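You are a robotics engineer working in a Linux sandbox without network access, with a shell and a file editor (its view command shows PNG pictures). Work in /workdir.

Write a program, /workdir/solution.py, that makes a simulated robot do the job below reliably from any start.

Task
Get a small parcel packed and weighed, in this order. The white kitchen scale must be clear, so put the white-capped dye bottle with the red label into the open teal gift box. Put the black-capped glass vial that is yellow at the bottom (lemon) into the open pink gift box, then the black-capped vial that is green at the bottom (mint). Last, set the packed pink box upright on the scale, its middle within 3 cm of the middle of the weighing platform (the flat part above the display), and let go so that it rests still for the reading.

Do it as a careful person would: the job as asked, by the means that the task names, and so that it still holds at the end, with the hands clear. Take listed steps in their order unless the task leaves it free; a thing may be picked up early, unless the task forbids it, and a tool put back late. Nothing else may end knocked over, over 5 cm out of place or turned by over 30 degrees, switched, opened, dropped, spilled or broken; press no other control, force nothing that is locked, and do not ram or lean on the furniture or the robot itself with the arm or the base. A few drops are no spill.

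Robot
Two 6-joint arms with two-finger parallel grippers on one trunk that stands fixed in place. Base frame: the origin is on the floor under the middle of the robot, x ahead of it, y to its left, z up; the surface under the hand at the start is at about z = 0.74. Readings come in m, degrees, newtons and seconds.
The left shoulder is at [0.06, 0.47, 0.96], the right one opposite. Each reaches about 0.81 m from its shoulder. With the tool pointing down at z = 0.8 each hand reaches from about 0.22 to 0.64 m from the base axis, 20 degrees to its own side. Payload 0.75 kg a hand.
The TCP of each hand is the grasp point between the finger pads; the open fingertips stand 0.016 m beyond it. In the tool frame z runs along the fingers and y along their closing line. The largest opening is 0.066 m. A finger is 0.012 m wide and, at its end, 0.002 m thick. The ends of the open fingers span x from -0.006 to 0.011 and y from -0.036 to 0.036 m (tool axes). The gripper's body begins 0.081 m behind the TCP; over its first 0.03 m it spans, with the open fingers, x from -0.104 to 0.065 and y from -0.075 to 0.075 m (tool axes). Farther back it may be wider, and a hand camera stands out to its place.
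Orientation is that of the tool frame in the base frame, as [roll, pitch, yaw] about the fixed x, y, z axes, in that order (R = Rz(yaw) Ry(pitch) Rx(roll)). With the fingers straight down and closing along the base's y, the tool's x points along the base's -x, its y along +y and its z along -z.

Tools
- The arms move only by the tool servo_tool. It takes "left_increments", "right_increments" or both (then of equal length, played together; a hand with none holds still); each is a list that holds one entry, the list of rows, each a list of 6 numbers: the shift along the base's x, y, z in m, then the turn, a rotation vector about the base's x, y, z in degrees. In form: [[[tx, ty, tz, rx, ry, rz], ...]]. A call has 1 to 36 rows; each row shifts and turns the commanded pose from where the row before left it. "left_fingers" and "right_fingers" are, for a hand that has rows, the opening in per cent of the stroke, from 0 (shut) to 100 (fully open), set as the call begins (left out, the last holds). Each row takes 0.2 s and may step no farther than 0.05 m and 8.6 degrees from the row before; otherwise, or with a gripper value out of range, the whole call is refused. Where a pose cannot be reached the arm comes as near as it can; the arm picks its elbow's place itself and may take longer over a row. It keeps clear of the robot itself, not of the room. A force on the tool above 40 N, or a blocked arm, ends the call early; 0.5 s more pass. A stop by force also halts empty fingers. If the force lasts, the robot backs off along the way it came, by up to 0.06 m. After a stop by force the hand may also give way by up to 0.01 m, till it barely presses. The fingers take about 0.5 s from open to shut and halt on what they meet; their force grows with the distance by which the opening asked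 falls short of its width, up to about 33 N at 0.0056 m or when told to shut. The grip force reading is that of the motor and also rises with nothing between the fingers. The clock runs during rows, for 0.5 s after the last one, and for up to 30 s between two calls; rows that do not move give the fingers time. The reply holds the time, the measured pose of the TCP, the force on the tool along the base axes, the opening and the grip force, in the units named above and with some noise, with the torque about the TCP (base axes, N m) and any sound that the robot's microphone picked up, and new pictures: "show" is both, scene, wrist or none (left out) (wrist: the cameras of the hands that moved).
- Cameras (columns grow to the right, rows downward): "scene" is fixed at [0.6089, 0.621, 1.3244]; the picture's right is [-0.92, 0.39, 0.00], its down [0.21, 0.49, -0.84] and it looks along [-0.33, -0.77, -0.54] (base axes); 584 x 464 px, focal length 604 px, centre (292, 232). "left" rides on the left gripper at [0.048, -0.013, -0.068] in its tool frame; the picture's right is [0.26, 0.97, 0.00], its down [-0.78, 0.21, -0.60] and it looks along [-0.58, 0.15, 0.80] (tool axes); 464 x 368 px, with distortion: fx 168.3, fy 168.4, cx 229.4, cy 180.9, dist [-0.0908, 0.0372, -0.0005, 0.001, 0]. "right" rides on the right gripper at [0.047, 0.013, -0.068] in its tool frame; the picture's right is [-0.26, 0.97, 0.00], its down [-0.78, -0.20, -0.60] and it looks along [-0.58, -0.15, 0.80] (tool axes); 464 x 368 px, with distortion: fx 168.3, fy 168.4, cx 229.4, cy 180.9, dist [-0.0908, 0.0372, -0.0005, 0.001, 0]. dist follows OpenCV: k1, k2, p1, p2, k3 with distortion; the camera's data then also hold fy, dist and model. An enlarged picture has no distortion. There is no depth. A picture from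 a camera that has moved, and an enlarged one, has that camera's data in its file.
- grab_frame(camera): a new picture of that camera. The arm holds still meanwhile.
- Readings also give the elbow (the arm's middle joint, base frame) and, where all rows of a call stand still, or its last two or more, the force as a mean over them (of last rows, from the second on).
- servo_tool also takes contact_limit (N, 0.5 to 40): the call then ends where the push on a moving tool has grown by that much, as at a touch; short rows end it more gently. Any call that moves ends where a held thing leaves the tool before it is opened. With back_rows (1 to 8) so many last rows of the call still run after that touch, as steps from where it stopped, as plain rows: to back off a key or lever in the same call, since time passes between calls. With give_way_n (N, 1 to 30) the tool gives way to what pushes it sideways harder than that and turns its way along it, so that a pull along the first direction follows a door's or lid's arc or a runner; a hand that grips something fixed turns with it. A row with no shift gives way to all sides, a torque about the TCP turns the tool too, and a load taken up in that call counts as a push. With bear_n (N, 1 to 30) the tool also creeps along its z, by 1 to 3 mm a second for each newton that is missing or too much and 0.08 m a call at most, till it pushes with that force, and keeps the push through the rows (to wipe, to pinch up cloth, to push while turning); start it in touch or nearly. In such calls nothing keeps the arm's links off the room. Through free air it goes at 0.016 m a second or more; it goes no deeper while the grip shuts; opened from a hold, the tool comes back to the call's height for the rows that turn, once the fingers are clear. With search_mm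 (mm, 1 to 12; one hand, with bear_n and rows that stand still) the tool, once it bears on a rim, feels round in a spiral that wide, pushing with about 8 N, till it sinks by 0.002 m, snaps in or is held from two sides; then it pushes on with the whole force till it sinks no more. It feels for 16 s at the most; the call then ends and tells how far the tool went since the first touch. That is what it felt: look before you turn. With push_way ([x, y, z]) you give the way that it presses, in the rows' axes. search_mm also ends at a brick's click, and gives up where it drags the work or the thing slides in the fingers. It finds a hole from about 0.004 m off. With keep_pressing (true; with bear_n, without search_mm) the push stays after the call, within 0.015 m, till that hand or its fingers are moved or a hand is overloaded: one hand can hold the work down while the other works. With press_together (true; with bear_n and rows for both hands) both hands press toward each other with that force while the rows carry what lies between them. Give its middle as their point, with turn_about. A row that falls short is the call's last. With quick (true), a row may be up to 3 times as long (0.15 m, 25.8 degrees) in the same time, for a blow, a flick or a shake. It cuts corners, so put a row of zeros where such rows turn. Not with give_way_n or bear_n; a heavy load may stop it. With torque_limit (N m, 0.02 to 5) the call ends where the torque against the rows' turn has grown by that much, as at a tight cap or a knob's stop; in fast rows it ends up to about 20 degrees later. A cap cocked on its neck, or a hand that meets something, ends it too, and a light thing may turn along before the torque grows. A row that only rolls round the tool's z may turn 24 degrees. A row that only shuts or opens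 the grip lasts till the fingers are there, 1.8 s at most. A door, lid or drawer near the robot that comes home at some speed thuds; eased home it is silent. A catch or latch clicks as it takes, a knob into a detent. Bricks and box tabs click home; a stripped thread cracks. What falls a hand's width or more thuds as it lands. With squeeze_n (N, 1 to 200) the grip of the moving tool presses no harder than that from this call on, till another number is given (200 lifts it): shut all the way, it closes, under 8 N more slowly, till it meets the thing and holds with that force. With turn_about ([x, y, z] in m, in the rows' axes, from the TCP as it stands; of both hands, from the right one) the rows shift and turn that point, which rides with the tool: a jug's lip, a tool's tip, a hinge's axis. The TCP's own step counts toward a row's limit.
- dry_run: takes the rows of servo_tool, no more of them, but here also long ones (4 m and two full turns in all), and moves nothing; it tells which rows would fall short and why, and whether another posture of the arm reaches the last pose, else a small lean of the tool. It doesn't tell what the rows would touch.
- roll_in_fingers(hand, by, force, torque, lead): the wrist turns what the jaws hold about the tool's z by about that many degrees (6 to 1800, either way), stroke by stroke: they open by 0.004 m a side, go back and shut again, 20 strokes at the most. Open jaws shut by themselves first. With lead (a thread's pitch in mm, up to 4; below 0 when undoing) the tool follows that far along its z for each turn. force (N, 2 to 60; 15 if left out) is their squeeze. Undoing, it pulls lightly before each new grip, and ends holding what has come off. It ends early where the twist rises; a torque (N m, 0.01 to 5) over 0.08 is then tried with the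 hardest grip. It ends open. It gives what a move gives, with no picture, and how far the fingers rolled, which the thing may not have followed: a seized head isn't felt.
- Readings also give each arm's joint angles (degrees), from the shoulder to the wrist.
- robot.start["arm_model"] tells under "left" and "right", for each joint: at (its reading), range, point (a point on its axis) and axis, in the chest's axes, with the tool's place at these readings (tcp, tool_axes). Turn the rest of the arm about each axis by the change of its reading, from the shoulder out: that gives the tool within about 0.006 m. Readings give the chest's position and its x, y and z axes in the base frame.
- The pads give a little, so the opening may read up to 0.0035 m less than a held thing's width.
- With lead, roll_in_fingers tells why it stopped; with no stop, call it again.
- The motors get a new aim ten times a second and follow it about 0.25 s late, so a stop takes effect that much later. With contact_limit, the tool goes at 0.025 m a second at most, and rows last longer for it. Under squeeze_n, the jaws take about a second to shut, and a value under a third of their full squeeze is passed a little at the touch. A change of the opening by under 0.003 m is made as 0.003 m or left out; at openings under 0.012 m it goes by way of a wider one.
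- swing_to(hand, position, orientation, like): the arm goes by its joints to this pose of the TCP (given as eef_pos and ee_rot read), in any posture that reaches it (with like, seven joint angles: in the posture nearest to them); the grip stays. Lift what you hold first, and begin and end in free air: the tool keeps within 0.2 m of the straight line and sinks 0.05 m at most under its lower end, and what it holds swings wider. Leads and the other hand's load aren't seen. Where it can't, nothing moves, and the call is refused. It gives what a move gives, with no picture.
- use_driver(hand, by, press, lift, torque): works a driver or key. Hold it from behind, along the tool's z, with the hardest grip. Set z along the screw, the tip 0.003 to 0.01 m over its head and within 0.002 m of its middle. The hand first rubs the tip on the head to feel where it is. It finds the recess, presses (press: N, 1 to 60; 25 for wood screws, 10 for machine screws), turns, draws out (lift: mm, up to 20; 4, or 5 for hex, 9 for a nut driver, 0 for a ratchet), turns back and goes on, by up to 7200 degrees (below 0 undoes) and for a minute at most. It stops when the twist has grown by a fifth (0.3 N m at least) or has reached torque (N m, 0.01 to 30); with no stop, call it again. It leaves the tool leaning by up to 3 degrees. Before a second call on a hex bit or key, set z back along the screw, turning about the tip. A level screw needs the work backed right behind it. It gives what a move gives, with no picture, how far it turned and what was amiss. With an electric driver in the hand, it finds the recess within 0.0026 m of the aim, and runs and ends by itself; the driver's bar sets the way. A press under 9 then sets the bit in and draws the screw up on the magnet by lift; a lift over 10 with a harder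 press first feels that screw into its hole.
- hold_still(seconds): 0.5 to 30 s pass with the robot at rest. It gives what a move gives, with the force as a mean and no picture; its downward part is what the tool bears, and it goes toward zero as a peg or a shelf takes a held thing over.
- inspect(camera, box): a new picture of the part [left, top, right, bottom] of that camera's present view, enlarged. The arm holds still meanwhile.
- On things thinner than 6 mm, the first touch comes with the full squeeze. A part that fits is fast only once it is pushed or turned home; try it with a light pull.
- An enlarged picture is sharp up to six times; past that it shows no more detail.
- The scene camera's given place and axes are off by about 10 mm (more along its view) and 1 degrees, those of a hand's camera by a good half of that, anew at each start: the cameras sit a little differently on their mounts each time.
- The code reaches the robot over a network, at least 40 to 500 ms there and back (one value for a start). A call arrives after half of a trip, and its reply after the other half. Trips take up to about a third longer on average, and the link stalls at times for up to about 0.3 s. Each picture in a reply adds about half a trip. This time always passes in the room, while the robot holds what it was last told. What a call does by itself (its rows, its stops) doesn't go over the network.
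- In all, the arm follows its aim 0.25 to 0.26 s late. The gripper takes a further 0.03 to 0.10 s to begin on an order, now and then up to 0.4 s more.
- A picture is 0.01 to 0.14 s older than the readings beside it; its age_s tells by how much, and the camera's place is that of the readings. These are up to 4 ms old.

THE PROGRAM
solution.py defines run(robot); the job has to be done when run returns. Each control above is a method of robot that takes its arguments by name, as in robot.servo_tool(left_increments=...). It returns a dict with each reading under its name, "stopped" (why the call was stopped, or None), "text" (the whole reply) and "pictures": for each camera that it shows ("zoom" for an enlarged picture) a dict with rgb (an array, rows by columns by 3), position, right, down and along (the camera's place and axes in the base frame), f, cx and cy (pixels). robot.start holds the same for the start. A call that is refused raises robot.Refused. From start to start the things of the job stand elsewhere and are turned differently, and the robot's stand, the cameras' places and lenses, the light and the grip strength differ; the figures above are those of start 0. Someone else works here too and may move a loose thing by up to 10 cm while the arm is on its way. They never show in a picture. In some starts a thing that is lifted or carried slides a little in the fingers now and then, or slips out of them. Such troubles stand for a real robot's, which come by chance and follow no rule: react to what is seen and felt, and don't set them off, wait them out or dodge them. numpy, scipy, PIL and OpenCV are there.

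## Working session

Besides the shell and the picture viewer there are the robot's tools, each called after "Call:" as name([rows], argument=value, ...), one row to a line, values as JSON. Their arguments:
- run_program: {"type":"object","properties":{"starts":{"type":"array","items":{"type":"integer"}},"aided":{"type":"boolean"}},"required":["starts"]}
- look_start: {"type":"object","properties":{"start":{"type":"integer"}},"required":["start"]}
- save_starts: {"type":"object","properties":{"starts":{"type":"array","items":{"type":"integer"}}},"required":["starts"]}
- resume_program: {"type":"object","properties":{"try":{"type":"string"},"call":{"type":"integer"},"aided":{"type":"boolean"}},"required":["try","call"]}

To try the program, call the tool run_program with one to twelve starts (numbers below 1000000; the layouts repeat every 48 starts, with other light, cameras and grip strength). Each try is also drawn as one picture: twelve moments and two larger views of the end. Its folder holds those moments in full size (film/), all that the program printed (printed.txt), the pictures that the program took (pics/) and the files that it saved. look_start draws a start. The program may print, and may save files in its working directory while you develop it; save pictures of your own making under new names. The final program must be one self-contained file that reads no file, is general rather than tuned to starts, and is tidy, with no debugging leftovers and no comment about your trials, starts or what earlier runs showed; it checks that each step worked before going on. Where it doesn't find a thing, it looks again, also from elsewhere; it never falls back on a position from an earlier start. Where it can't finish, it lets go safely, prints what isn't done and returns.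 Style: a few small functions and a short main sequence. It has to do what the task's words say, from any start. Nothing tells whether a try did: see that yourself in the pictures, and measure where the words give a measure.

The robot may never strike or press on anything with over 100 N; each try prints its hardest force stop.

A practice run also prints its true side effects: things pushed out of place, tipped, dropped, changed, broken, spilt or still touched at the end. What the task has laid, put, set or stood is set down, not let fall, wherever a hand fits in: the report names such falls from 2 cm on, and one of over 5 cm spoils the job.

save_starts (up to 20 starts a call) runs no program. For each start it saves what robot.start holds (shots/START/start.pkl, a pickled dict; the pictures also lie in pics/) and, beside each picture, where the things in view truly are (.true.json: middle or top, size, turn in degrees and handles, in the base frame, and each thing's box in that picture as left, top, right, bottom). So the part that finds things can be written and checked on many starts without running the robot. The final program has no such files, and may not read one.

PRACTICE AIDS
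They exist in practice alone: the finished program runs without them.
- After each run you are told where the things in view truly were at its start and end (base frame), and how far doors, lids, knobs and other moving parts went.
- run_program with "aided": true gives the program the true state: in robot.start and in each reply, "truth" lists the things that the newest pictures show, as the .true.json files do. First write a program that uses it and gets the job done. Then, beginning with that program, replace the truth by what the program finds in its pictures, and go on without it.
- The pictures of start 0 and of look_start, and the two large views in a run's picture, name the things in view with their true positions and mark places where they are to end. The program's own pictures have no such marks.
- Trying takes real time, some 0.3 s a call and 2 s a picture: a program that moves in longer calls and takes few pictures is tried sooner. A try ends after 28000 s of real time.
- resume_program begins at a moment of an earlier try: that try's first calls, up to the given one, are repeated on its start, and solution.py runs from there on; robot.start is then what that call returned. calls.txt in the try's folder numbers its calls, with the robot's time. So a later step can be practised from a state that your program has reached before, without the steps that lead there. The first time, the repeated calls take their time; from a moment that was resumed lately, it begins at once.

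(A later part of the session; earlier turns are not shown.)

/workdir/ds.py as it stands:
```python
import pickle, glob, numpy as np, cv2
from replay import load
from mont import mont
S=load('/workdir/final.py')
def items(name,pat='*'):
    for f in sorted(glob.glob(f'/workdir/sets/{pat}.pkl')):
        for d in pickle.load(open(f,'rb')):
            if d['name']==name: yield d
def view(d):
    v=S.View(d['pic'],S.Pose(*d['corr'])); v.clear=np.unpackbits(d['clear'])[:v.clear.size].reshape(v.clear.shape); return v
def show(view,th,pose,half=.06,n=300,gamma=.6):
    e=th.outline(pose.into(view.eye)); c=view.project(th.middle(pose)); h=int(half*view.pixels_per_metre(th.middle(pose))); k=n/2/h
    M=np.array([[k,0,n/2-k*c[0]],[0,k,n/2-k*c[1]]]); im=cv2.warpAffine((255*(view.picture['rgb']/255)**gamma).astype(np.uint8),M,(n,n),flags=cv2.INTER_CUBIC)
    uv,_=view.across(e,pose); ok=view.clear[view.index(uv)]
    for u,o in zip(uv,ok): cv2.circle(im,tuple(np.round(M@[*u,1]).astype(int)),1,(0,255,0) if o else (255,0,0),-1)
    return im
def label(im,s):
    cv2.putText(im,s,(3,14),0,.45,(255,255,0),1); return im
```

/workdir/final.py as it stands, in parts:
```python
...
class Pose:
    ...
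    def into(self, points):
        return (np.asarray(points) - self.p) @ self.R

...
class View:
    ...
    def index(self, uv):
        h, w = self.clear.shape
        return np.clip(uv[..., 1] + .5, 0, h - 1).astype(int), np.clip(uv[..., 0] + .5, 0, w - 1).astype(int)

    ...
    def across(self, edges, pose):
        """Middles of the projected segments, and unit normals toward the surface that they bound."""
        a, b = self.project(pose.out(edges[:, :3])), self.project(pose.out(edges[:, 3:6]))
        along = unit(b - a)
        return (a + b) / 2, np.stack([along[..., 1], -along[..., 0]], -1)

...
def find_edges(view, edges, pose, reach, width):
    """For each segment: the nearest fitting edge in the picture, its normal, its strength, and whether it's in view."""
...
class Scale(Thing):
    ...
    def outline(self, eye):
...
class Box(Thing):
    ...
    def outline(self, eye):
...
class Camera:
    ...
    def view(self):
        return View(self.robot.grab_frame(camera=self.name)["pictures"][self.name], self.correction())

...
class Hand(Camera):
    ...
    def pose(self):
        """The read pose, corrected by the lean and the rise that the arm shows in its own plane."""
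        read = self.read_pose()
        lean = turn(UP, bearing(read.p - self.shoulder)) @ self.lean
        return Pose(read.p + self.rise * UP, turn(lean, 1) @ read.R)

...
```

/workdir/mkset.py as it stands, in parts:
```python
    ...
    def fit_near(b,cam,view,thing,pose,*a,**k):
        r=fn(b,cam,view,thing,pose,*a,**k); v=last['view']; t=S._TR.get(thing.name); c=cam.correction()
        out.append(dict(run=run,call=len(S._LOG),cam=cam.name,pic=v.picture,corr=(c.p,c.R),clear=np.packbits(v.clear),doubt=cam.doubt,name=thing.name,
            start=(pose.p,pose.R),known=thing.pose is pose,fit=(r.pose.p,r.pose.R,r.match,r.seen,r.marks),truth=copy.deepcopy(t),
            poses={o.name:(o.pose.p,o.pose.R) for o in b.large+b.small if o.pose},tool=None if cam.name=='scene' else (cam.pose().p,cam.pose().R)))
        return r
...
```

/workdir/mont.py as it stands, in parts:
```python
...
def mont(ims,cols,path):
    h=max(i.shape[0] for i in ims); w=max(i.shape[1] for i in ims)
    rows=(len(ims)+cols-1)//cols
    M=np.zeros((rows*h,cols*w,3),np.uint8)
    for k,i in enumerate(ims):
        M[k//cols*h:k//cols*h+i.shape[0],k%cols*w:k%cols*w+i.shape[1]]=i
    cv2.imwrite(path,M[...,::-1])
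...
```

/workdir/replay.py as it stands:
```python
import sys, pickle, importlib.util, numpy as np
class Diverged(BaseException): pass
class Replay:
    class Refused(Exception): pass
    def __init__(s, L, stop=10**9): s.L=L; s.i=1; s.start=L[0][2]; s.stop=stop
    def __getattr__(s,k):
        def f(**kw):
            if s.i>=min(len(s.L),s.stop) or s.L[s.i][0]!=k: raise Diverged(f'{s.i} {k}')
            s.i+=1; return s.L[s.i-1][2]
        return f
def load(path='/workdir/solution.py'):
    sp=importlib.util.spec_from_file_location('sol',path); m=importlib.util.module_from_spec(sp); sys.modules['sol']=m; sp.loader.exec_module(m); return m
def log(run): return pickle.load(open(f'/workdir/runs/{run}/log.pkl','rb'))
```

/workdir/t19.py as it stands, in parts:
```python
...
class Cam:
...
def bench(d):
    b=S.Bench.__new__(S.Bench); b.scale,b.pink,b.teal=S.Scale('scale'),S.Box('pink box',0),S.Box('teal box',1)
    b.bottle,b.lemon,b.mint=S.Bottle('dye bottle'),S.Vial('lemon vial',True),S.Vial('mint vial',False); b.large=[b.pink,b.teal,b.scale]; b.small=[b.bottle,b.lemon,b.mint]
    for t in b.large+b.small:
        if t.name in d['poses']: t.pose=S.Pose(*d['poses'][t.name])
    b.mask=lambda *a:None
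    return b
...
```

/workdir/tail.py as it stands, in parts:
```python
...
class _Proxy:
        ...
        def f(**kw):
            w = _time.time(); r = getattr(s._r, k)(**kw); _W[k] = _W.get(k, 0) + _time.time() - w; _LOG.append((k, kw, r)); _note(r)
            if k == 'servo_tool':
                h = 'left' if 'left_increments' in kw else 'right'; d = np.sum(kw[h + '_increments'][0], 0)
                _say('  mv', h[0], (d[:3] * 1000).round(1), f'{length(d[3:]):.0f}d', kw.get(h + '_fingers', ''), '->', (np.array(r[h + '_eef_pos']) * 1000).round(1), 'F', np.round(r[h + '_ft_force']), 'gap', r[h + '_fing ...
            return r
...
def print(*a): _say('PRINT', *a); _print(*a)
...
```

```bash
cd /workdir && cat > t29.py <<'E'
import sys,re,numpy as np
from replay import log
for run in sys.argv[1:]:
    L=log(run); T=open(f'runs/{run}/dev.txt').read().split('\n')
    g=[l for l in T if 'GRIP pink' in l][-1]; i=int(g[1:g.index(']')]); t=[l for l in T if 'TOUCH pink' in l][-1]; j=int(t[1:t.index(']')])
    h='left' if 'left_increments' in L[i-1][1] else 'right'
    def box(k,ref):
        b=[t for t in L[k][2]['truth'] if t['name']=='gift box']; return min(b,key=lambda t:np.linalg.norm(np.array(t['centre'])-ref))
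    def rel(k):
        from scipy.spatial.transform import Rotation as Ro
        r=L[k][2]; p=np.array(r[h+'_eef_pos']); b=box(k,p); R=Ro.from_euler('xyz',r[h+'_ee_rot'],degrees=True).as_matrix(); y=R[:,1]*[1,1,0]; y/=np.linalg.norm(y); x=np.cross(y,[0,0,1]); d=np.array(b['centre'])-p
        return (np.array([d@x,d@y,d[2]])*1000).round(0),b['tilt']
    spots=[l for l in T if 'SPOT' in l and 'pink' in l and int(l[1:l.index(']')])<i][-1]
    sc=[l for l in T if 'SPOT' in l and 'scale m' in l and int(l[1:l.index(']')])<j][-2:]
    pan=[t for t in L[0][2]['truth'] if 'pan' in t['name']][0]['top']
    print(run,h,'end off',((np.array(box(j,pan)['centre'])-pan)*1000).round(0)[:2],'| grip',*rel(i-1),'lift',*rel(i),'carried',*rel(i+1),'down',*rel(j-1),'free',*rel(j)); print('   ',spots,'|',g,'|',t); print('   ',*sc)
E
python3 t29.py 011_start{3,7,19,17,24,10,6,9,4,26}
```

```text
011_start3 left end off [-2. -2.] | grip [  2.  63. -44.] 0 lift [  0.  61. -47.] 3 carried [  3.  63. -43.] 2 down [  1.  64. -43.] 0 free [  1.  64. -43.] 0
    [120] SPOT left pink box m0.90 s0.75 [ 0.329 -0.023  0.738] [ 2.  2. -2.] | [123] GRIP pink box 0.0022 [1.5 0.3 6. ] | [140] TOUCH pink box [-1.  -1.8 -1.8]
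    [94] SPOT right scale m0.91 s0.30 [0.348 0.151 0.736] [ 8.  1. -4.] [126] SPOT left scale m0.86 s0.50 [0.34  0.151 0.738] [ 0.  1. -2.]
011_start7 right end off [12.  4.] | grip [-14. -67. -50.] 0 lift [-15. -66. -49.] 1 carried [ -3. -64. -42.] 7 down [ -8. -67. -37.] 0 free [ -7. -67. -33.] 0
    [123] SPOT right pink box m0.56 s0.54 [ 0.294 -0.122  0.746] [16.  4.  6.] | [125] GRIP pink box 0.0023 [ 4.6 -0.2  8.4] | [147] TOUCH pink box [  2.1   3.1 -12. ]
    [118] SPOT right scale m1.00 s0.28 [0.297 0.16  0.747] [ 7. 10.  7.] [129] SPOT scene scale m0.93 s0.58 [0.291 0.148 0.741] [ 1. -2.  1.]
011_start19 left end off [ 6. -3.] | grip [  2. -62. -42.] 0 lift [ -1. -61. -45.] 3 carried [  4. -66. -36.] 5 down [  1. -63. -40.] 0 free [  2. -63. -41.] 0
    [116] SPOT scene pink box m0.87 s0.91 [ 0.379 -0.088  0.737] [-2.  0. -2.] | [118] GRIP pink box 0.0021 [ 2.7 -0.3  7.8] | [136] TOUCH pink box [-0.2 -0.6 -5.5]
    [110] SPOT left scale m1.00 s0.45 [0.393 0.098 0.742] [ 3. -2.  2.] [123] SPOT scene scale m0.96 s0.72 [0.39  0.097 0.741] [-0. -3.  1.]
011_start17 left end off [2. 4.] | grip [ -7. -68. -42.] 0 lift [ -8. -68. -45.] 2 carried [ -6. -67. -43.] 2 down [ -6. -67. -44.] 0 free [ -6. -67. -40.] 0
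    [112] SPOT left pink box m0.81 s0.43 [0.357 0.015 0.739] [ 4.  5. -0.] | [114] GRIP pink box 0.0021 [ 3.9 -0.6 10. ] | [132] TOUCH pink box [ 1.3  0.7 -4.1]
    [112] SPOT left scale m1.00 s0.34 [0.342 0.205 0.744] [2. 5. 4.] [118] SPOT scene scale m0.97 s0.39 [0.348 0.209 0.743] [8. 9. 3.]
011_start24 right end off [13. 10.] | grip [ -4.  67. -46.] 0 lift [ -5.  66. -47.] 1 carried [  0.  65. -48.] 5 down [ -4.  68. -44.] 0 free [ -4.  67. -41.] 0
    [115] SPOT scene pink box None | [117] GRIP pink box 0.0019 [ 3.3 -1.1 10. ] | [135] TOUCH pink box [ 1.7  1.2 -3.8]
    [112] SPOT right scale m0.91 s0.43 [0.357 0.11  0.742] [17. 10.  2.] [121] SPOT scene scale m0.95 s0.63 [0.345 0.107 0.742] [5. 7. 2.]
011_start10 left end off [ 2. -1.] | grip [ -5.  64. -42.] 0 lift [ -5.  61. -45.] 3 carried [ -4.  64. -48.] 2 down [ -6.  65. -47.] 0 free [ -4.  66. -38.] 0
    [156] SPOT left pink box m0.86 s0.62 [ 0.372 -0.06   0.738] [ 1. -3. -1.] | [158] GRIP pink box 0.0022 [4.6 1.1 7.7] | [173] TOUCH pink box [ 1.9 -3.2  6.7]
    [22] SPOT left scale m0.81 s0.67 [0.332 0.147 0.736] [-8. -3. -4.] [161] SPOT left scale m0.88 s0.41 [0.341 0.147 0.737] [ 1. -3. -3.]
011_start6 left end off [14.  3.] | grip [ -1. -72. -41.] 0 lift [ -2. -71. -44.] 3 carried [  1. -73. -41.] 2 down [ -0. -72. -41.] 0 free [  1. -73. -35.] 0
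    [141] SPOT scene pink box m0.87 s0.96 [0.415 0.198 0.758] [ 8. 14.  0.] | [143] GRIP pink box 0.0024 [0.7 1.3 7.6] | [166] TOUCH pink box [ 5.8 -1.8  0.7]
    [147] SPOT scene scale m0.97 s0.66 [0.398 0.212 0.741] [ 8. 12.  1.] [150] SPOT scene scale m0.98 s0.76 [0.398 0.21  0.743] [ 9. 10.  3.]
011_start9 left end off [ 0. -5.] | grip [ -2. -58. -43.] 0 lift [ -3. -56. -44.] 2 carried [  0. -57. -44.] 2 down [ -2. -57. -42.] 0 free [ -1. -58. -40.] 0
    [142] SPOT left pink box m0.64 s0.36 [0.375 0.141 0.756] [-3. -7. -2.] | [144] GRIP pink box 0.0022 [4.2 0.1 8.3] | [164] TOUCH pink box [ 3.2 -1.7 -7. ]
    [135] SPOT scene scale m0.99 s0.72 [0.334 0.138 0.743] [ -6. -12.   3.] [148] SPOT scene scale m0.97 s0.80 [0.334 0.138 0.743] [ -5. -12.   3.]
011_start4 left end off [15. -7.] | grip [  4. -60. -41.] 1 lift [  1. -61. -42.] 2 carried [  8. -60. -39.] 6 down [  4. -59. -41.] 1 free [  4. -58. -39.] 0
    [132] SPOT scene pink box m0.91 s0.90 [ 0.36  -0.122  0.738] [ 7. -8. -1.] | [134] GRIP pink box 0.0022 [3.5 0.1 8.9] | [151] TOUCH pink box [-0.5 -1.6 -2.5]
    [107] SPOT right scale m0.84 s0.63 [0.349 0.147 0.739] [ 9. -3. -1.] [139] SPOT scene scale m0.99 s0.71 [0.344 0.143 0.742] [ 4. -7.  2.]
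011_start26 left end off [  0. -10.] | grip [-10. -62. -48.] 0 lift [ -9. -61. -51.] 3 carried [ -3. -68. -45.] 6 down [ -5. -68. -45.] 0 free [ -1. -67. -35.] 0
    [195] SPOT scene pink box m0.90 s0.70 [ 0.36  -0.125  0.741] [  4. -10.   1.] | [198] GRIP pink box 0.0024 [2.3 1.5 7.1] | [216] TOUCH pink box [ 1.1 -3.4  2.5]
    [185] SPOT scene scale m0.97 s1.00 [0.341 0.14  0.739] [  1. -10.  -1.] [202] SPOT scene scale m0.96 s0.83 [0.341 0.14  0.74 ] [  1. -10.   0.]
```

```bash
cd /workdir && grep -v " search " runs/011_start26/dev.txt | awk '/PLAN mint/{f=1} /GRIP pink/{f=0} f' | grep -v "SPOT.*teal\|SPOT.*scale\|fit.*teal\|fit.*scale\|0.  0. -3.\]" | cut -c1-140 | awk '!/ fit /||n++<70' | head -150
```

```text
[80] PLAN mint vial right head69 tilt25 6.6s
[81]   mv r [141.9  11.7  -8.8] 52d  -> [ 474.7 -113.8  946. ] F [-19. -11.  -3.] gap 0.0348 t114 
[82]   mv r [0. 0. 0.] 0d 66.66666666666666 -> [ 474.8 -113.5  946.1] F [-5. -2. -2.] gap 0.0436 t116 
[84]  fit right mint vial m0.05 s1.00 False [ 0.492 -0.05   0.734] err [ 66. 209. -33.] tilt [-10.4  56.3] yaw100
[85]  fit right mint vial m0.00 s0.00 None [ 0.367 -0.01   0.74 ] err [-53. 220.   1.] tilt [0. 0.] yaw0
[86]  fit right mint vial m0.48 s0.23 None [ 0.388 -0.043  0.744] err [-32. 187.   5.] tilt [-0. -0.] yaw-0
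[87]  fit right mint vial m0.20 s1.00 False [0.525 0.108 0.741] err [105. 338.   2.] tilt [-0.1  0.1] yaw0
[88]  fit right mint vial m0.44 s0.94 True [ 0.412 -0.097  0.753] err [-21. 159. -15.] tilt [-23.8  52.1] yaw-66
[89]  fit right mint vial m0.21 s0.19 None [0.369 0.01  0.75 ] err [-44. 212. -18.] tilt [ 14.8 -55.4] yaw105
[90]  fit right mint vial m0.33 s1.00 False [ 0.593 -0.146  0.751] err [182. 112. -17.] tilt [16.4 54.9] yaw73
[90] SPOT right mint vial None
[90] PRINT Trying again: the mint vial isn't where it was
[91]  fit right pink box m1.00 s0.25 None [ 0.356 -0.12   0.74 ] err [ 0. -4.  0.] tilt [-0.5  0.4] yaw24
[91]  fit right pink box m1.00 s0.25 None [ 0.356 -0.122  0.742] err [ 1. -7.  3.] tilt [-0.2 -0. ] yaw24
[91]  fit right pink box m1.00 s0.25 None [ 0.355 -0.119  0.739] err [-0. -4. -0.] tilt [0.1 0. ] yaw24
[91]  fit right pink box m1.00 s0.25 None [ 0.355 -0.12   0.74 ] err [ 0. -5.  1.] tilt [-0.1 -0.1] yaw24
[91]  fit right pink box m0.56 s0.81 False [0.356 0.04  0.735] err [  1. 157.  -5.] tilt [0.5 1.9] yaw3
[91]  fit right pink box m1.00 s0.25 None [ 0.356 -0.122  0.742] err [ 1. -7.  3.] tilt [-0.2 -0. ] yaw24
[91]  fit right pink box m0.00 s0.23 False [0.67 0.13 0.74] err [315. 245.   0.] tilt [0. 0.] yaw60
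[91] SPOT right pink box None
[92]  fit right mint vial m0.03 s1.00 False [ 0.493 -0.048  0.735] err [ 67. 211. -33.] tilt [-10.8  56.3] yaw101
[93]  fit right mint vial m0.23 s0.62 None [0.344 0.014 0.74 ] err [-76. 244.   1.] tilt [ 0.1 -0. ] yaw-0
[94]  fit right mint vial m0.36 s0.25 None [ 0.389 -0.045  0.744] err [-31. 185.   5.] tilt [0.1 0. ] yaw-0
[95]  fit right mint vial m0.21 s1.00 False [0.525 0.109 0.74 ] err [105. 339.   2.] tilt [0.  0.1] yaw0
[96]  fit right mint vial m0.26 s0.46 None [ 0.368 -0.008  0.75 ] err [-38. 196. -18.] tilt [ 25.9 -51.1] yaw117
[97]  fit right mint vial m0.23 s0.19 None [0.369 0.01  0.75 ] err [-44. 212. -18.] tilt [ 14.8 -55.3] yaw105
[98]  fit right mint vial m0.31 s1.00 False [ 0.593 -0.146  0.751] err [182. 113. -17.] tilt [16.5 54.9] yaw73
[99]  fit right mint vial m0.76 s0.15 None [0.696 0.34  0.739] err [276. 570.   1.] tilt [-0. -0.] yaw0
[100]  fit right mint vial m0.32 s1.00 True [ 0.394 -0.064  0.744] err [-26. 166.   5.] tilt [-1.  -0.1] yaw0
[101]  fit right mint vial m0.00 s0.00 None [ 0.369 -0.014  0.74 ] err [-51. 216.   1.] tilt [0. 0.] yaw0
[102]  fit right mint vial m0.46 s0.29 None [0.314 0.051 0.751] err [-81. 266. -17.] tilt [ 49.3 -29.1] yaw150
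[103]  fit right mint vial m0.44 s1.00 False [0.25  0.053 0.768] err [-174.  312.    0.] tilt [-7.6 56.8] yaw-82
[104]  fit right mint vial m0.39 s1.00 True [0.288 0.059 0.769] err [-161.  288.    0.] tilt [-57.3  -1.5] yaw1
[104] SPOT right mint vial None
[105]  fit scene pink box m0.89 s1.00 True [ 0.359 -0.127  0.739] err [  4. -12.  -1.] tilt [-0.3 -0.1] yaw23
[105] SPOT scene pink box m0.89 s1.00 [ 0.359 -0.127  0.739] [  4. -12.  -1.]
[106]  fit scene mint vial m0.04 s1.00 False [ 0.492 -0.049  0.734] err [ 67. 211. -33.] tilt [-8.9 56.6] yaw99
[107]  fit scene mint vial m0.15 s1.00 True [0.382 0.007 0.741] err [-38. 237.   3.] tilt [ 1.3 -0.1] yaw-0
[108]  fit scene mint vial m0.87 s0.42 None [0.62  0.105 0.751] err [176. 318. -17.] tilt [-47.4 -32.2] yaw-146
[109]  fit scene mint vial m0.11 s0.37 None [ 0.415 -0.085  0.754] err [-18. 172. -14.] tilt [-25.1  51.5] yaw116
[110]  fit scene mint vial m0.42 s1.00 False [0.438 0.144 0.767] err [ 19. 345.  -1.] tilt [  1.6 -57.3] yaw92
[111]  fit scene mint vial m0.37 s1.00 False [ 0.256 -0.066  0.741] err [-163.  163.    2.] tilt [ 2.4 -1. ] yaw-0
[112]  fit scene mint vial m0.45 s1.00 False [ 0.256 -0.058  0.741] err [-162.  171.    2.] tilt [ 2.8 -1.1] yaw-0
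[113]  fit scene mint vial m0.33 s0.40 None [0.669 0.186 0.74 ] err [249. 416.   1.] tilt [-0.1 -0.3] yaw0
[114]  fit scene mint vial m0.00 s0.00 None [ 0.448 -0.18   0.75 ] err [ -2.  50. -18.] tilt [-57.3   0. ] yaw180
[115]  fit scene mint vial m0.00 s0.00 None [ 0.446 -0.196  0.75 ] err [ -2.  42. -18.] tilt [-55.3  14.8] yaw165
[116]  fit scene mint vial m0.26 s1.00 True [0.232 0.201 0.768] err [-170.  454.   -1.] tilt [35.1 45.3] yaw-128
[116] SPOT scene mint vial None
[117]   mv r [-22.7  95.2  -7.4] 72d  -> [455.1 -19.7 939. ] F [-17. -22.  -6.] gap 0.0436 t144 
[119]  fit right mint vial m0.03 s1.00 False [ 0.493 -0.05   0.734] err [ 68. 209. -33.] tilt [-9.6 56.5] yaw99
[119]  fit right mint vial m0.37 s0.60 False [0.435 0.067 0.758] err [ 14. 297.  19.] tilt [-0.3 -0.2] yaw-0
[120]  fit right mint vial m0.46 s0.96 True [ 0.411 -0.08   0.755] err [-16. 121. -13.] tilt [-14.7 -55.4] yaw-105
[120]  fit right mint vial m0.60 s0.46 True [0.434 0.058 0.769] err [ 20. 316.   1.] tilt [12.4 55.9] yaw-102
[121]  fit right mint vial m0.33 s0.63 None [ 0.571 -0.141  0.75 ] err [174. 109. -18.] tilt [43.4 37.4] yaw-139
[122]  fit right mint vial m1.00 s0.63 None [ 0.431 -0.239  0.737] err [ 11. -10.  -1.] tilt [-0.  -0.1] yaw0
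[123]  fit right mint vial m1.00 s0.63 None [ 0.431 -0.239  0.737] err [ 11. -10.  -1.] tilt [-0.2 -0.1] yaw-0
[124]  fit right mint vial m0.70 s0.35 None [0.676 0.247 0.742] err [257. 477.   3.] tilt [ 0.4 -0.3] yaw0
[124]  fit right mint vial m0.76 s0.63 None [ 0.409 -0.331  0.751] err [  7. -77. -17.] tilt [34.4 45.8] yaw58
[125]  fit right mint vial m0.40 s0.71 None [ 0.428 -0.337  0.751] err [ 15. -78. -17.] tilt [13.3 55.7] yaw76
[126]  fit right mint vial m0.41 s0.94 True [ 0.442 -0.159  0.755] err [ -3.  86. -13.] tilt [-48.4  30.7] yaw148
[126] SPOT right mint vial None
[127]   mv r [ 35.8 -35.4  -0.3] 100d  -> [487.8 -53.3 938.6] F [-22. -18.  -6.] gap 0.0436 t156 
[129]  fit right mint vial m0.04 s1.00 False [ 0.493 -0.049  0.734] err [ 68. 210. -33.] tilt [-10.7  56.3] yaw100
[130]  fit right mint vial m0.73 s0.17 None [ 0.363 -0.026  0.74 ] err [-57. 204.   1.] tilt [0. 0.] yaw0
[130]  fit right mint vial m0.56 s0.29 None [0.437 0.07  0.759] err [ 17. 300.  20.] tilt [0.1 0. ] yaw-0
[131]  fit right mint vial m0.20 s1.00 False [0.53  0.112 0.741] err [110. 342.   2.] tilt [0.1 0.2] yaw0
[131]  fit right mint vial m0.34 s0.54 None [ 0.359 -0.115  0.753] err [-65. 144. -15.] tilt [-8.  56.7] yaw-82
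[132]  fit right mint vial m0.28 s0.92 True [0.406 0.049 0.768] err [  9. 298.   0.] tilt [44.6 36. ] yaw-141
[132]  fit right mint vial m0.59 s0.25 None [ 0.619 -0.088  0.75 ] err [188. 115. -18.] tilt [-21.3 -53.2] yaw-112
[133]  fit right mint vial m0.65 s0.46 None [0.478 0.356 0.741] err [ 57. 586.   2.] tilt [-1.4  0.1] yaw0
[134]  fit right mint vial m0.22 s1.00 False [0.487 0.175 0.74 ] err [ 67. 405.   2.] tilt [ 0.1 -0. ] yaw-0
[135]  fit right mint vial m0.64 s0.17 None [0.543 0.244 0.742] err [123. 474.   3.] tilt [ 0.1 -0.1] yaw-0
[136]  fit right mint vial m0.78 s0.42 False [ 0.288 -0.022  0.75 ] err [-105.  220.  -18.] tilt [52.  24.1] yaw25
[137]  fit right mint vial m0.60 s0.25 None [0.476 0.284 0.752] err [ 64. 485. -16.] tilt [ 17.1 -54.7] yaw-73
[138]  fit right mint vial m0.33 s1.00 False [0.185 0.14  0.75 ] err [-206.  376.  -18.] tilt [56.2 11.2] yaw-169
[138] SPOT right mint vial None
[139]   mv r [-157.8 -106.7   40.1] 67d  -> [ 334.  -159.1  972.5] F [ 9.  9. -2.] gap 0.0436 t167 
[140]  fit right pink box m0.93 s0.91 True [ 0.357 -0.117  0.74 ] err [ 2. -2.  0.] tilt [ 0.2 -0.2] yaw24
[140] SPOT right pink box m0.93 s0.91 [ 0.357 -0.117  0.74 ] [ 2. -2.  0.]
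[141]  fit right mint vial m0.10 s0.19 None [ 0.491 -0.05   0.734] err [ 66. 209. -33.] tilt [-9.6 56.5] yaw99
[142]  fit right mint vial m0.61 s0.10 None [0.41  0.005 0.74 ] err [-10. 235.   2.] tilt [0. 0.] yaw0
[143]  fit right mint vial m0.09 s1.00 False [ 0.606 -0.005  0.74 ] err [186. 224.   1.] tilt [ 0.1 -0.1] yaw0
[144]  fit right mint vial m0.53 s0.44 None [ 0.397 -0.04   0.75 ] err [-16. 162. -18.] tilt [ 14.3 -55.5] yaw-76
[145]  fit right mint vial m0.64 s0.22 None [ 0.465 -0.091  0.75 ] err [ 53. 111. -18.] tilt [ 17.  -54.7] yaw107
[146]  fit right mint vial m0.30 s0.56 False [0.376 0.008 0.75 ] err [-21. 255. -18.] tilt [46.4 33.7] yaw-144
[147] SPOT right mint vial m0.99 s1.00 [ 0.428 -0.231  0.736] [ 8. -1. -3.]
[147] PLAN mint vial right head24 tilt0 0.7s
[148]   mv r [ 96.3 -71.1 -33.8] 13d  -> [ 424.9 -231.2  947.8] F [-14.  -9.  -4.] gap 0.0436 t173 
[149]   mv r [0. 0. 0.] 0d 66.66666666666666 -> [ 425.4 -230.6  948.2] F [-14.  -9.  -4.] gap 0.0436 t174 
[150] SPOT right pink box m0.77 s0.65 [ 0.354 -0.118  0.74 ] [-1. -3.  1.]
[151] SPOT right mint vial m0.89 s1.00 [ 0.422 -0.231  0.737] [ 2. -1. -1.]
[151] PLAN mint vial right head24 tilt0 0.7s
[152]   mv r [ -0.7   0.8 -85.5] 1d  -> [ 428.1 -229.9  869.2] F [3. 1. 6.] gap 0.0436 t176 
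[153]   mv r [-3.4  0.1 -8.5] 0d  -> [ 425.  -230.6  859.1] F [-1. -2.  4.] gap 0.0436 t177 
[154] SPOT right mint vial m1.00 s1.00 [ 0.422 -0.232  0.737] [ 2. -2. -2.]
[155]   mv r [ -0.6  -0.4 -31.9] 0d  -> [ 424.1 -230.9  826.8] F [4. 1. 6.] gap 0.0436 t179 
[156] SPOT right mint vial m0.97 s1.00 [ 0.421 -0.232  0.737] [ 1. -2. -2.]
[157]   mv r [  0.2  -0.4 -29.6] 1d  -> [ 423.8 -230.7  798.8] F [2. 3. 6.] gap 0.0436 t180 
[158]   mv r [ 0.5 -0.6 -3.6] 0d  -> [ 423.5 -230.8  794. ] F [3. 2. 6.] gap 0.0436 t181 
[159]   mv r [0. 0. 0.] 0d 0.0 -> [ 423.3 -230.8  793.5] F [1. 1. 6.] gap 0.0188 t182 
[159] GRIP mint vial 0.0188 [ 2.2 -0.9  6.3]
[159] PLACE mint vial 0.04 [ 0.341 -0.123  0.802] head24 fall 0
[160]   mv r [  0.    0.  173.2] 0d  -> [ 421.6 -232.2  945.9] F [ -0.   0. -10.] gap 0.0188 t185 
[161]   mv r [-80.2 108.2  -7.2] 3d  -> [ 344.  -127.2  949.2] F [-6. -8. -3.] gap 0.0188 t187 
[162] SPOT right pink box m1.00 s0.64 [ 0.356 -0.117  0.74 ] [ 1. -3.  1.]
[162] PLACE mint vial 0.01 [ 0.344 -0.123  0.802] head24 fall 0
[163]   mv r [-1.000e-01  4.200e+00 -1.334e+02] 1d  -> [ 344.9 -120.   826.5] F [2. 3. 5.] gap 0.0188 t190 
[164]   mv r [ -1.   -3.  -10.7] 2d  -> [ 341.4 -122.1  814.5] F [-3. -3.  4.] gap 0.0188 t191 
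[171] TOUCH mint vial [-0.9  0.8 -4.3]
[172]   mv r [0. 0. 0.] 0d 55.75757575757575 -> [ 343.1 -122.   796.8] F [1. 1. 1.] gap 0.0368 t199 
[173]   mv r [  0.    0.  169.9] 0d  -> [ 340.6 -123.7  942.9] F [  0.   0. -10.] gap 0.0368 t201 
[174] SPOT right pink box m1.00 s0.70 [ 0.357 -0.116  0.741] [ 2. -2.  1.]
[175] SPOT right mint vial m0.94 s1.00 [ 0.342 -0.122  0.738] [ 3. -1. -4.]
[175] PLAN pink box left head-66 tilt32 0.2s
[176]   mv r [-140.6 -276.3   55.8] 24d  -> [ 204.2 -396.1 1019.2] F [9. 6. 4.] gap 0.0368 t204 
[177]   mv l [  72.6 -481.1  -63.6] 73d  -> [269.8 -75.5 929.5] F [-7. 19. -2.] gap 0.04 t208 
[178]   mv l [0. 0. 0.] 0d 51.515151515151516 -> [270.  -75.8 929.7] F [-6. 18. -2.] gap 0.0344 t209 
[179] SPOT left pink box m0.59 s0.88 [ 0.356 -0.117  0.74 ] [ 2. -1.  0.]
[179] PLAN pink box left head-61 tilt32 0.0s
[180]   mv l [143.3  -6.9   9.5] 8d  -> [410.9 -83.4 936.1] F [-14.  21.  -3.] gap 0.0344 t212 
[181]   mv l [  2.4   0.7 -38.6] 2d  -> [413.2 -84.1 903.3] F [ 2. -5.  6.] gap 0.0344 t213 
[182] SPOT left pink box m0.60 s0.49 [ 0.365 -0.141  0.741] [ 10. -25.   1.]
[182] PRINT Trying again: the pink box has moved
[183]   mv l [ 0.   0.  63.9] 2d  -> [414.9 -84.9 931.6] F [-1.  2. -8.] gap 0.0344 t215 
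[184] SPOT left pink box m0.78 s0.44 [ 0.361 -0.14   0.739] [  7. -24.  -0.]
[185] SPOT scene pink box m0.90 s1.00 [ 0.36  -0.128  0.739] [  4. -13.  -1.]
[185] PLAN pink box left head-67 tilt36 0.2s
[186]   mv l [-147.6    7.5    7.6] 8d  -> [270.4 -78.1 952.8] F [  9. -19.  -1.] gap 0.0344 t218 
[187]   mv l [0. 0. 0.] 0d 51.515151515151516 -> [270.2 -77.8 952.5] F [  7. -20.  -1.] gap 0.0344 t219 
[188] SPOT left pink box m0.65 s0.91 [ 0.355 -0.12   0.741] [ 0. -4.  2.]
[188] PLAN pink box left head-61 tilt32 0.0s
[189]   mv l [141.6  -6.6 -13.3] 7d  -> [407.7 -82.9 957.1] F [-13.  20.  -4.] gap 0.0344 t221 
[190]   mv l [  4.1  -1.5 -58.6] 4d  -> [410.7 -84.3 902.9] F [-3.  3.  4.] gap 0.0344 t222 
[191] SPOT left pink box m1.00 s0.38 [ 0.355 -0.128  0.749] [  1. -11.   9.]
[192]   mv l [  3.9  -9.6 -33.3] 0d  -> [415.4 -91.  863.3] F [-13.  20.   1.] gap 0.0344 t224 
[193]   mv l [-0.8 -2.9  0. ] 1d  -> [416.5 -93.5 863.6] F [-12.  20.   2.] gap 0.0344 t224 
[195] SPOT scene pink box m0.90 s0.70 [ 0.36  -0.125  0.741] [  4. -10.   1.]
[196]   mv l [ -1.9  -0.4 -24. ] 0d  -> [417.2 -96.6 846.6] F [ 4. -4.  5.] gap 0.0344 t226 
[197]   mv l [-2.6  2.7 -9. ] 1d  -> [413.7 -94.5 837. ] F [ 3. -4.  5.] gap 0.0344 t227 
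[198]   mv l [0. 0. 0.] 0d 0.0 -> [413.2 -94.6 836.5] F [-1.  2.  6.] gap 0.0024 t228 
```

```bash
cd /workdir && grep "mint" runs/011_start26/dev.txt | head -24 | cut -c1-140; rm sets/010_start3.pkl; (python3 mkset.py 011_start26 011_start7 011_start24 011_start6 011_start3 &  python3 mkset.py 011_start9 011_start4 011_start17 011_start19 011_start10; wait) 2>&1 | grep -v Warn
cat > t22.py <<'E'
from t19 import *; import sys
ims=[]
for a in sys.argv[1:]:
  name,run,call=a.split(':'); name=name.replace('_',' ')
  for d in items(name,run):
    if d['call']==int(call) and d['known']:
        b=bench(d); th={t.name:t for t in b.large+b.small}[name]; v=view(d); f=b.fit_near(Cam(d),v,th,S.Pose(*d['start']))
        k=1.5; im=cv2.resize((255*(v.picture['rgb']/255)**.7).astype(np.uint8),None,fx=k,fy=k,interpolation=cv2.INTER_CUBIC)
        e=th.outline(f.pose.into(v.eye)); uv,_=v.across(e,f.pose); tg,n,st,seen=S.find_edges(v,e,f.pose,2.5,2)
        for u,o,s,t in zip(uv,seen,st,tg): cv2.circle(im,tuple(np.round((u+.5)*k-.5).astype(int)),1,(0,0,255) if not o else (0,255,0) if s>.6 and np.linalg.norm(t-u)<1.6 else (255,255,0),-1)
        ims.append(label(im[:450],f'{run} {call} {f.match:.2f}')); break
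mont(ims,2,'v/w.png')
E
python3 t22.py pink_box:011_start26:179 pink_box:011_start26:182 pink_box:011_start7:123 pink_box:011_start26:188 pink_box:011_start26:184 pink_box:011_start9:142
```

```text
[6]  search mint vial 0.3 [0.76, 0.45, 0.41, 0.4] 0.5s
[7]  fit scene mint vial m0.35 s1.00 False [ 0.259 -0.11   0.74 ] err [-160.  119.    2.] tilt [ 1.9 -1.1] yaw0
[8]  fit scene mint vial m0.96 s0.23 None [0.666 0.19  0.74 ] err [247. 420.   1.] tilt [0.7 0.2] yaw-0
[9]  fit scene mint vial m0.00 s0.00 None [ 0.325 -0.288  0.74 ] err [-95. -57.   1.] tilt [0. 0.] yaw0
[9]  search mint vial 0.3 [0.62, 0.62, 0.59, 0.59] 5.1s
[10]  fit scene mint vial m0.67 s1.00 True [ 0.495 -0.049  0.75 ] err [ 70. 210. -18.] tilt [-9.2 56.5] yaw99
[11]  fit scene mint vial m0.28 s1.00 True [0.238 0.197 0.768] err [-161.  447.   -0.] tilt [41.4 39.6] yaw-139
[12]  fit scene mint vial m0.41 s1.00 False [ 0.457 -0.088  0.75 ] err [ 60. 161. -17.] tilt [43.9 36.9] yaw41
[12] SPOT scene mint vial m0.67 s1.00 [ 0.495 -0.049  0.75 ] LYING [ 70. 210. -18.]
[80] PLAN mint vial right head69 tilt25 6.6s
[84]  fit right mint vial m0.05 s1.00 False [ 0.492 -0.05   0.734] err [ 66. 209. -33.] tilt [-10.4  56.3] yaw100
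[84]  search mint vial 0.12 [0.35, 0.32, 0.25, 0.19] 0.1s
[85]  fit right mint vial m0.00 s0.00 None [ 0.367 -0.01   0.74 ] err [-53. 220.   1.] tilt [0. 0.] yaw0
[86]  fit right mint vial m0.48 s0.23 None [ 0.388 -0.043  0.744] err [-32. 187.   5.] tilt [-0. -0.] yaw-0
[87]  fit right mint vial m0.20 s1.00 False [0.525 0.108 0.741] err [105. 338.   2.] tilt [-0.1  0.1] yaw0
[87]  search mint vial 0.12 [0.49, 0.41, 0.31, 0.2] 0.6s
[88]  fit right mint vial m0.44 s0.94 True [ 0.412 -0.097  0.753] err [-21. 159. -15.] tilt [-23.8  52.1] yaw-66
[89]  fit right mint vial m0.21 s0.19 None [0.369 0.01  0.75 ] err [-44. 212. -18.] tilt [ 14.8 -55.4] yaw105
[90]  fit right mint vial m0.33 s1.00 False [ 0.593 -0.146  0.751] err [182. 112. -17.] tilt [16.4 54.9] yaw73
[90] SPOT right mint vial None
[90] PRINT Trying again: the mint vial isn't where it was
[92]  fit right mint vial m0.03 s1.00 False [ 0.493 -0.048  0.735] err [ 67. 211. -33.] tilt [-10.8  56.3] yaw101
[92]  search mint vial 0.12 [0.37, 0.34, 0.26, 0.18] 0.1s
[93]  fit right mint vial m0.23 s0.62 None [0.344 0.014 0.74 ] err [-76. 244.   1.] tilt [ 0.1 -0. ] yaw-0
011_start26 183 223 223
011_start7 71 153 153
011_start24 73 142 142
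011_start6 113 171 171
011_start3 58 144 144
011_start9 116 169 169
011_start4 73 157 157
011_start17 68 137 137
011_start19 94 142 142
011_start10 74 178 178
```

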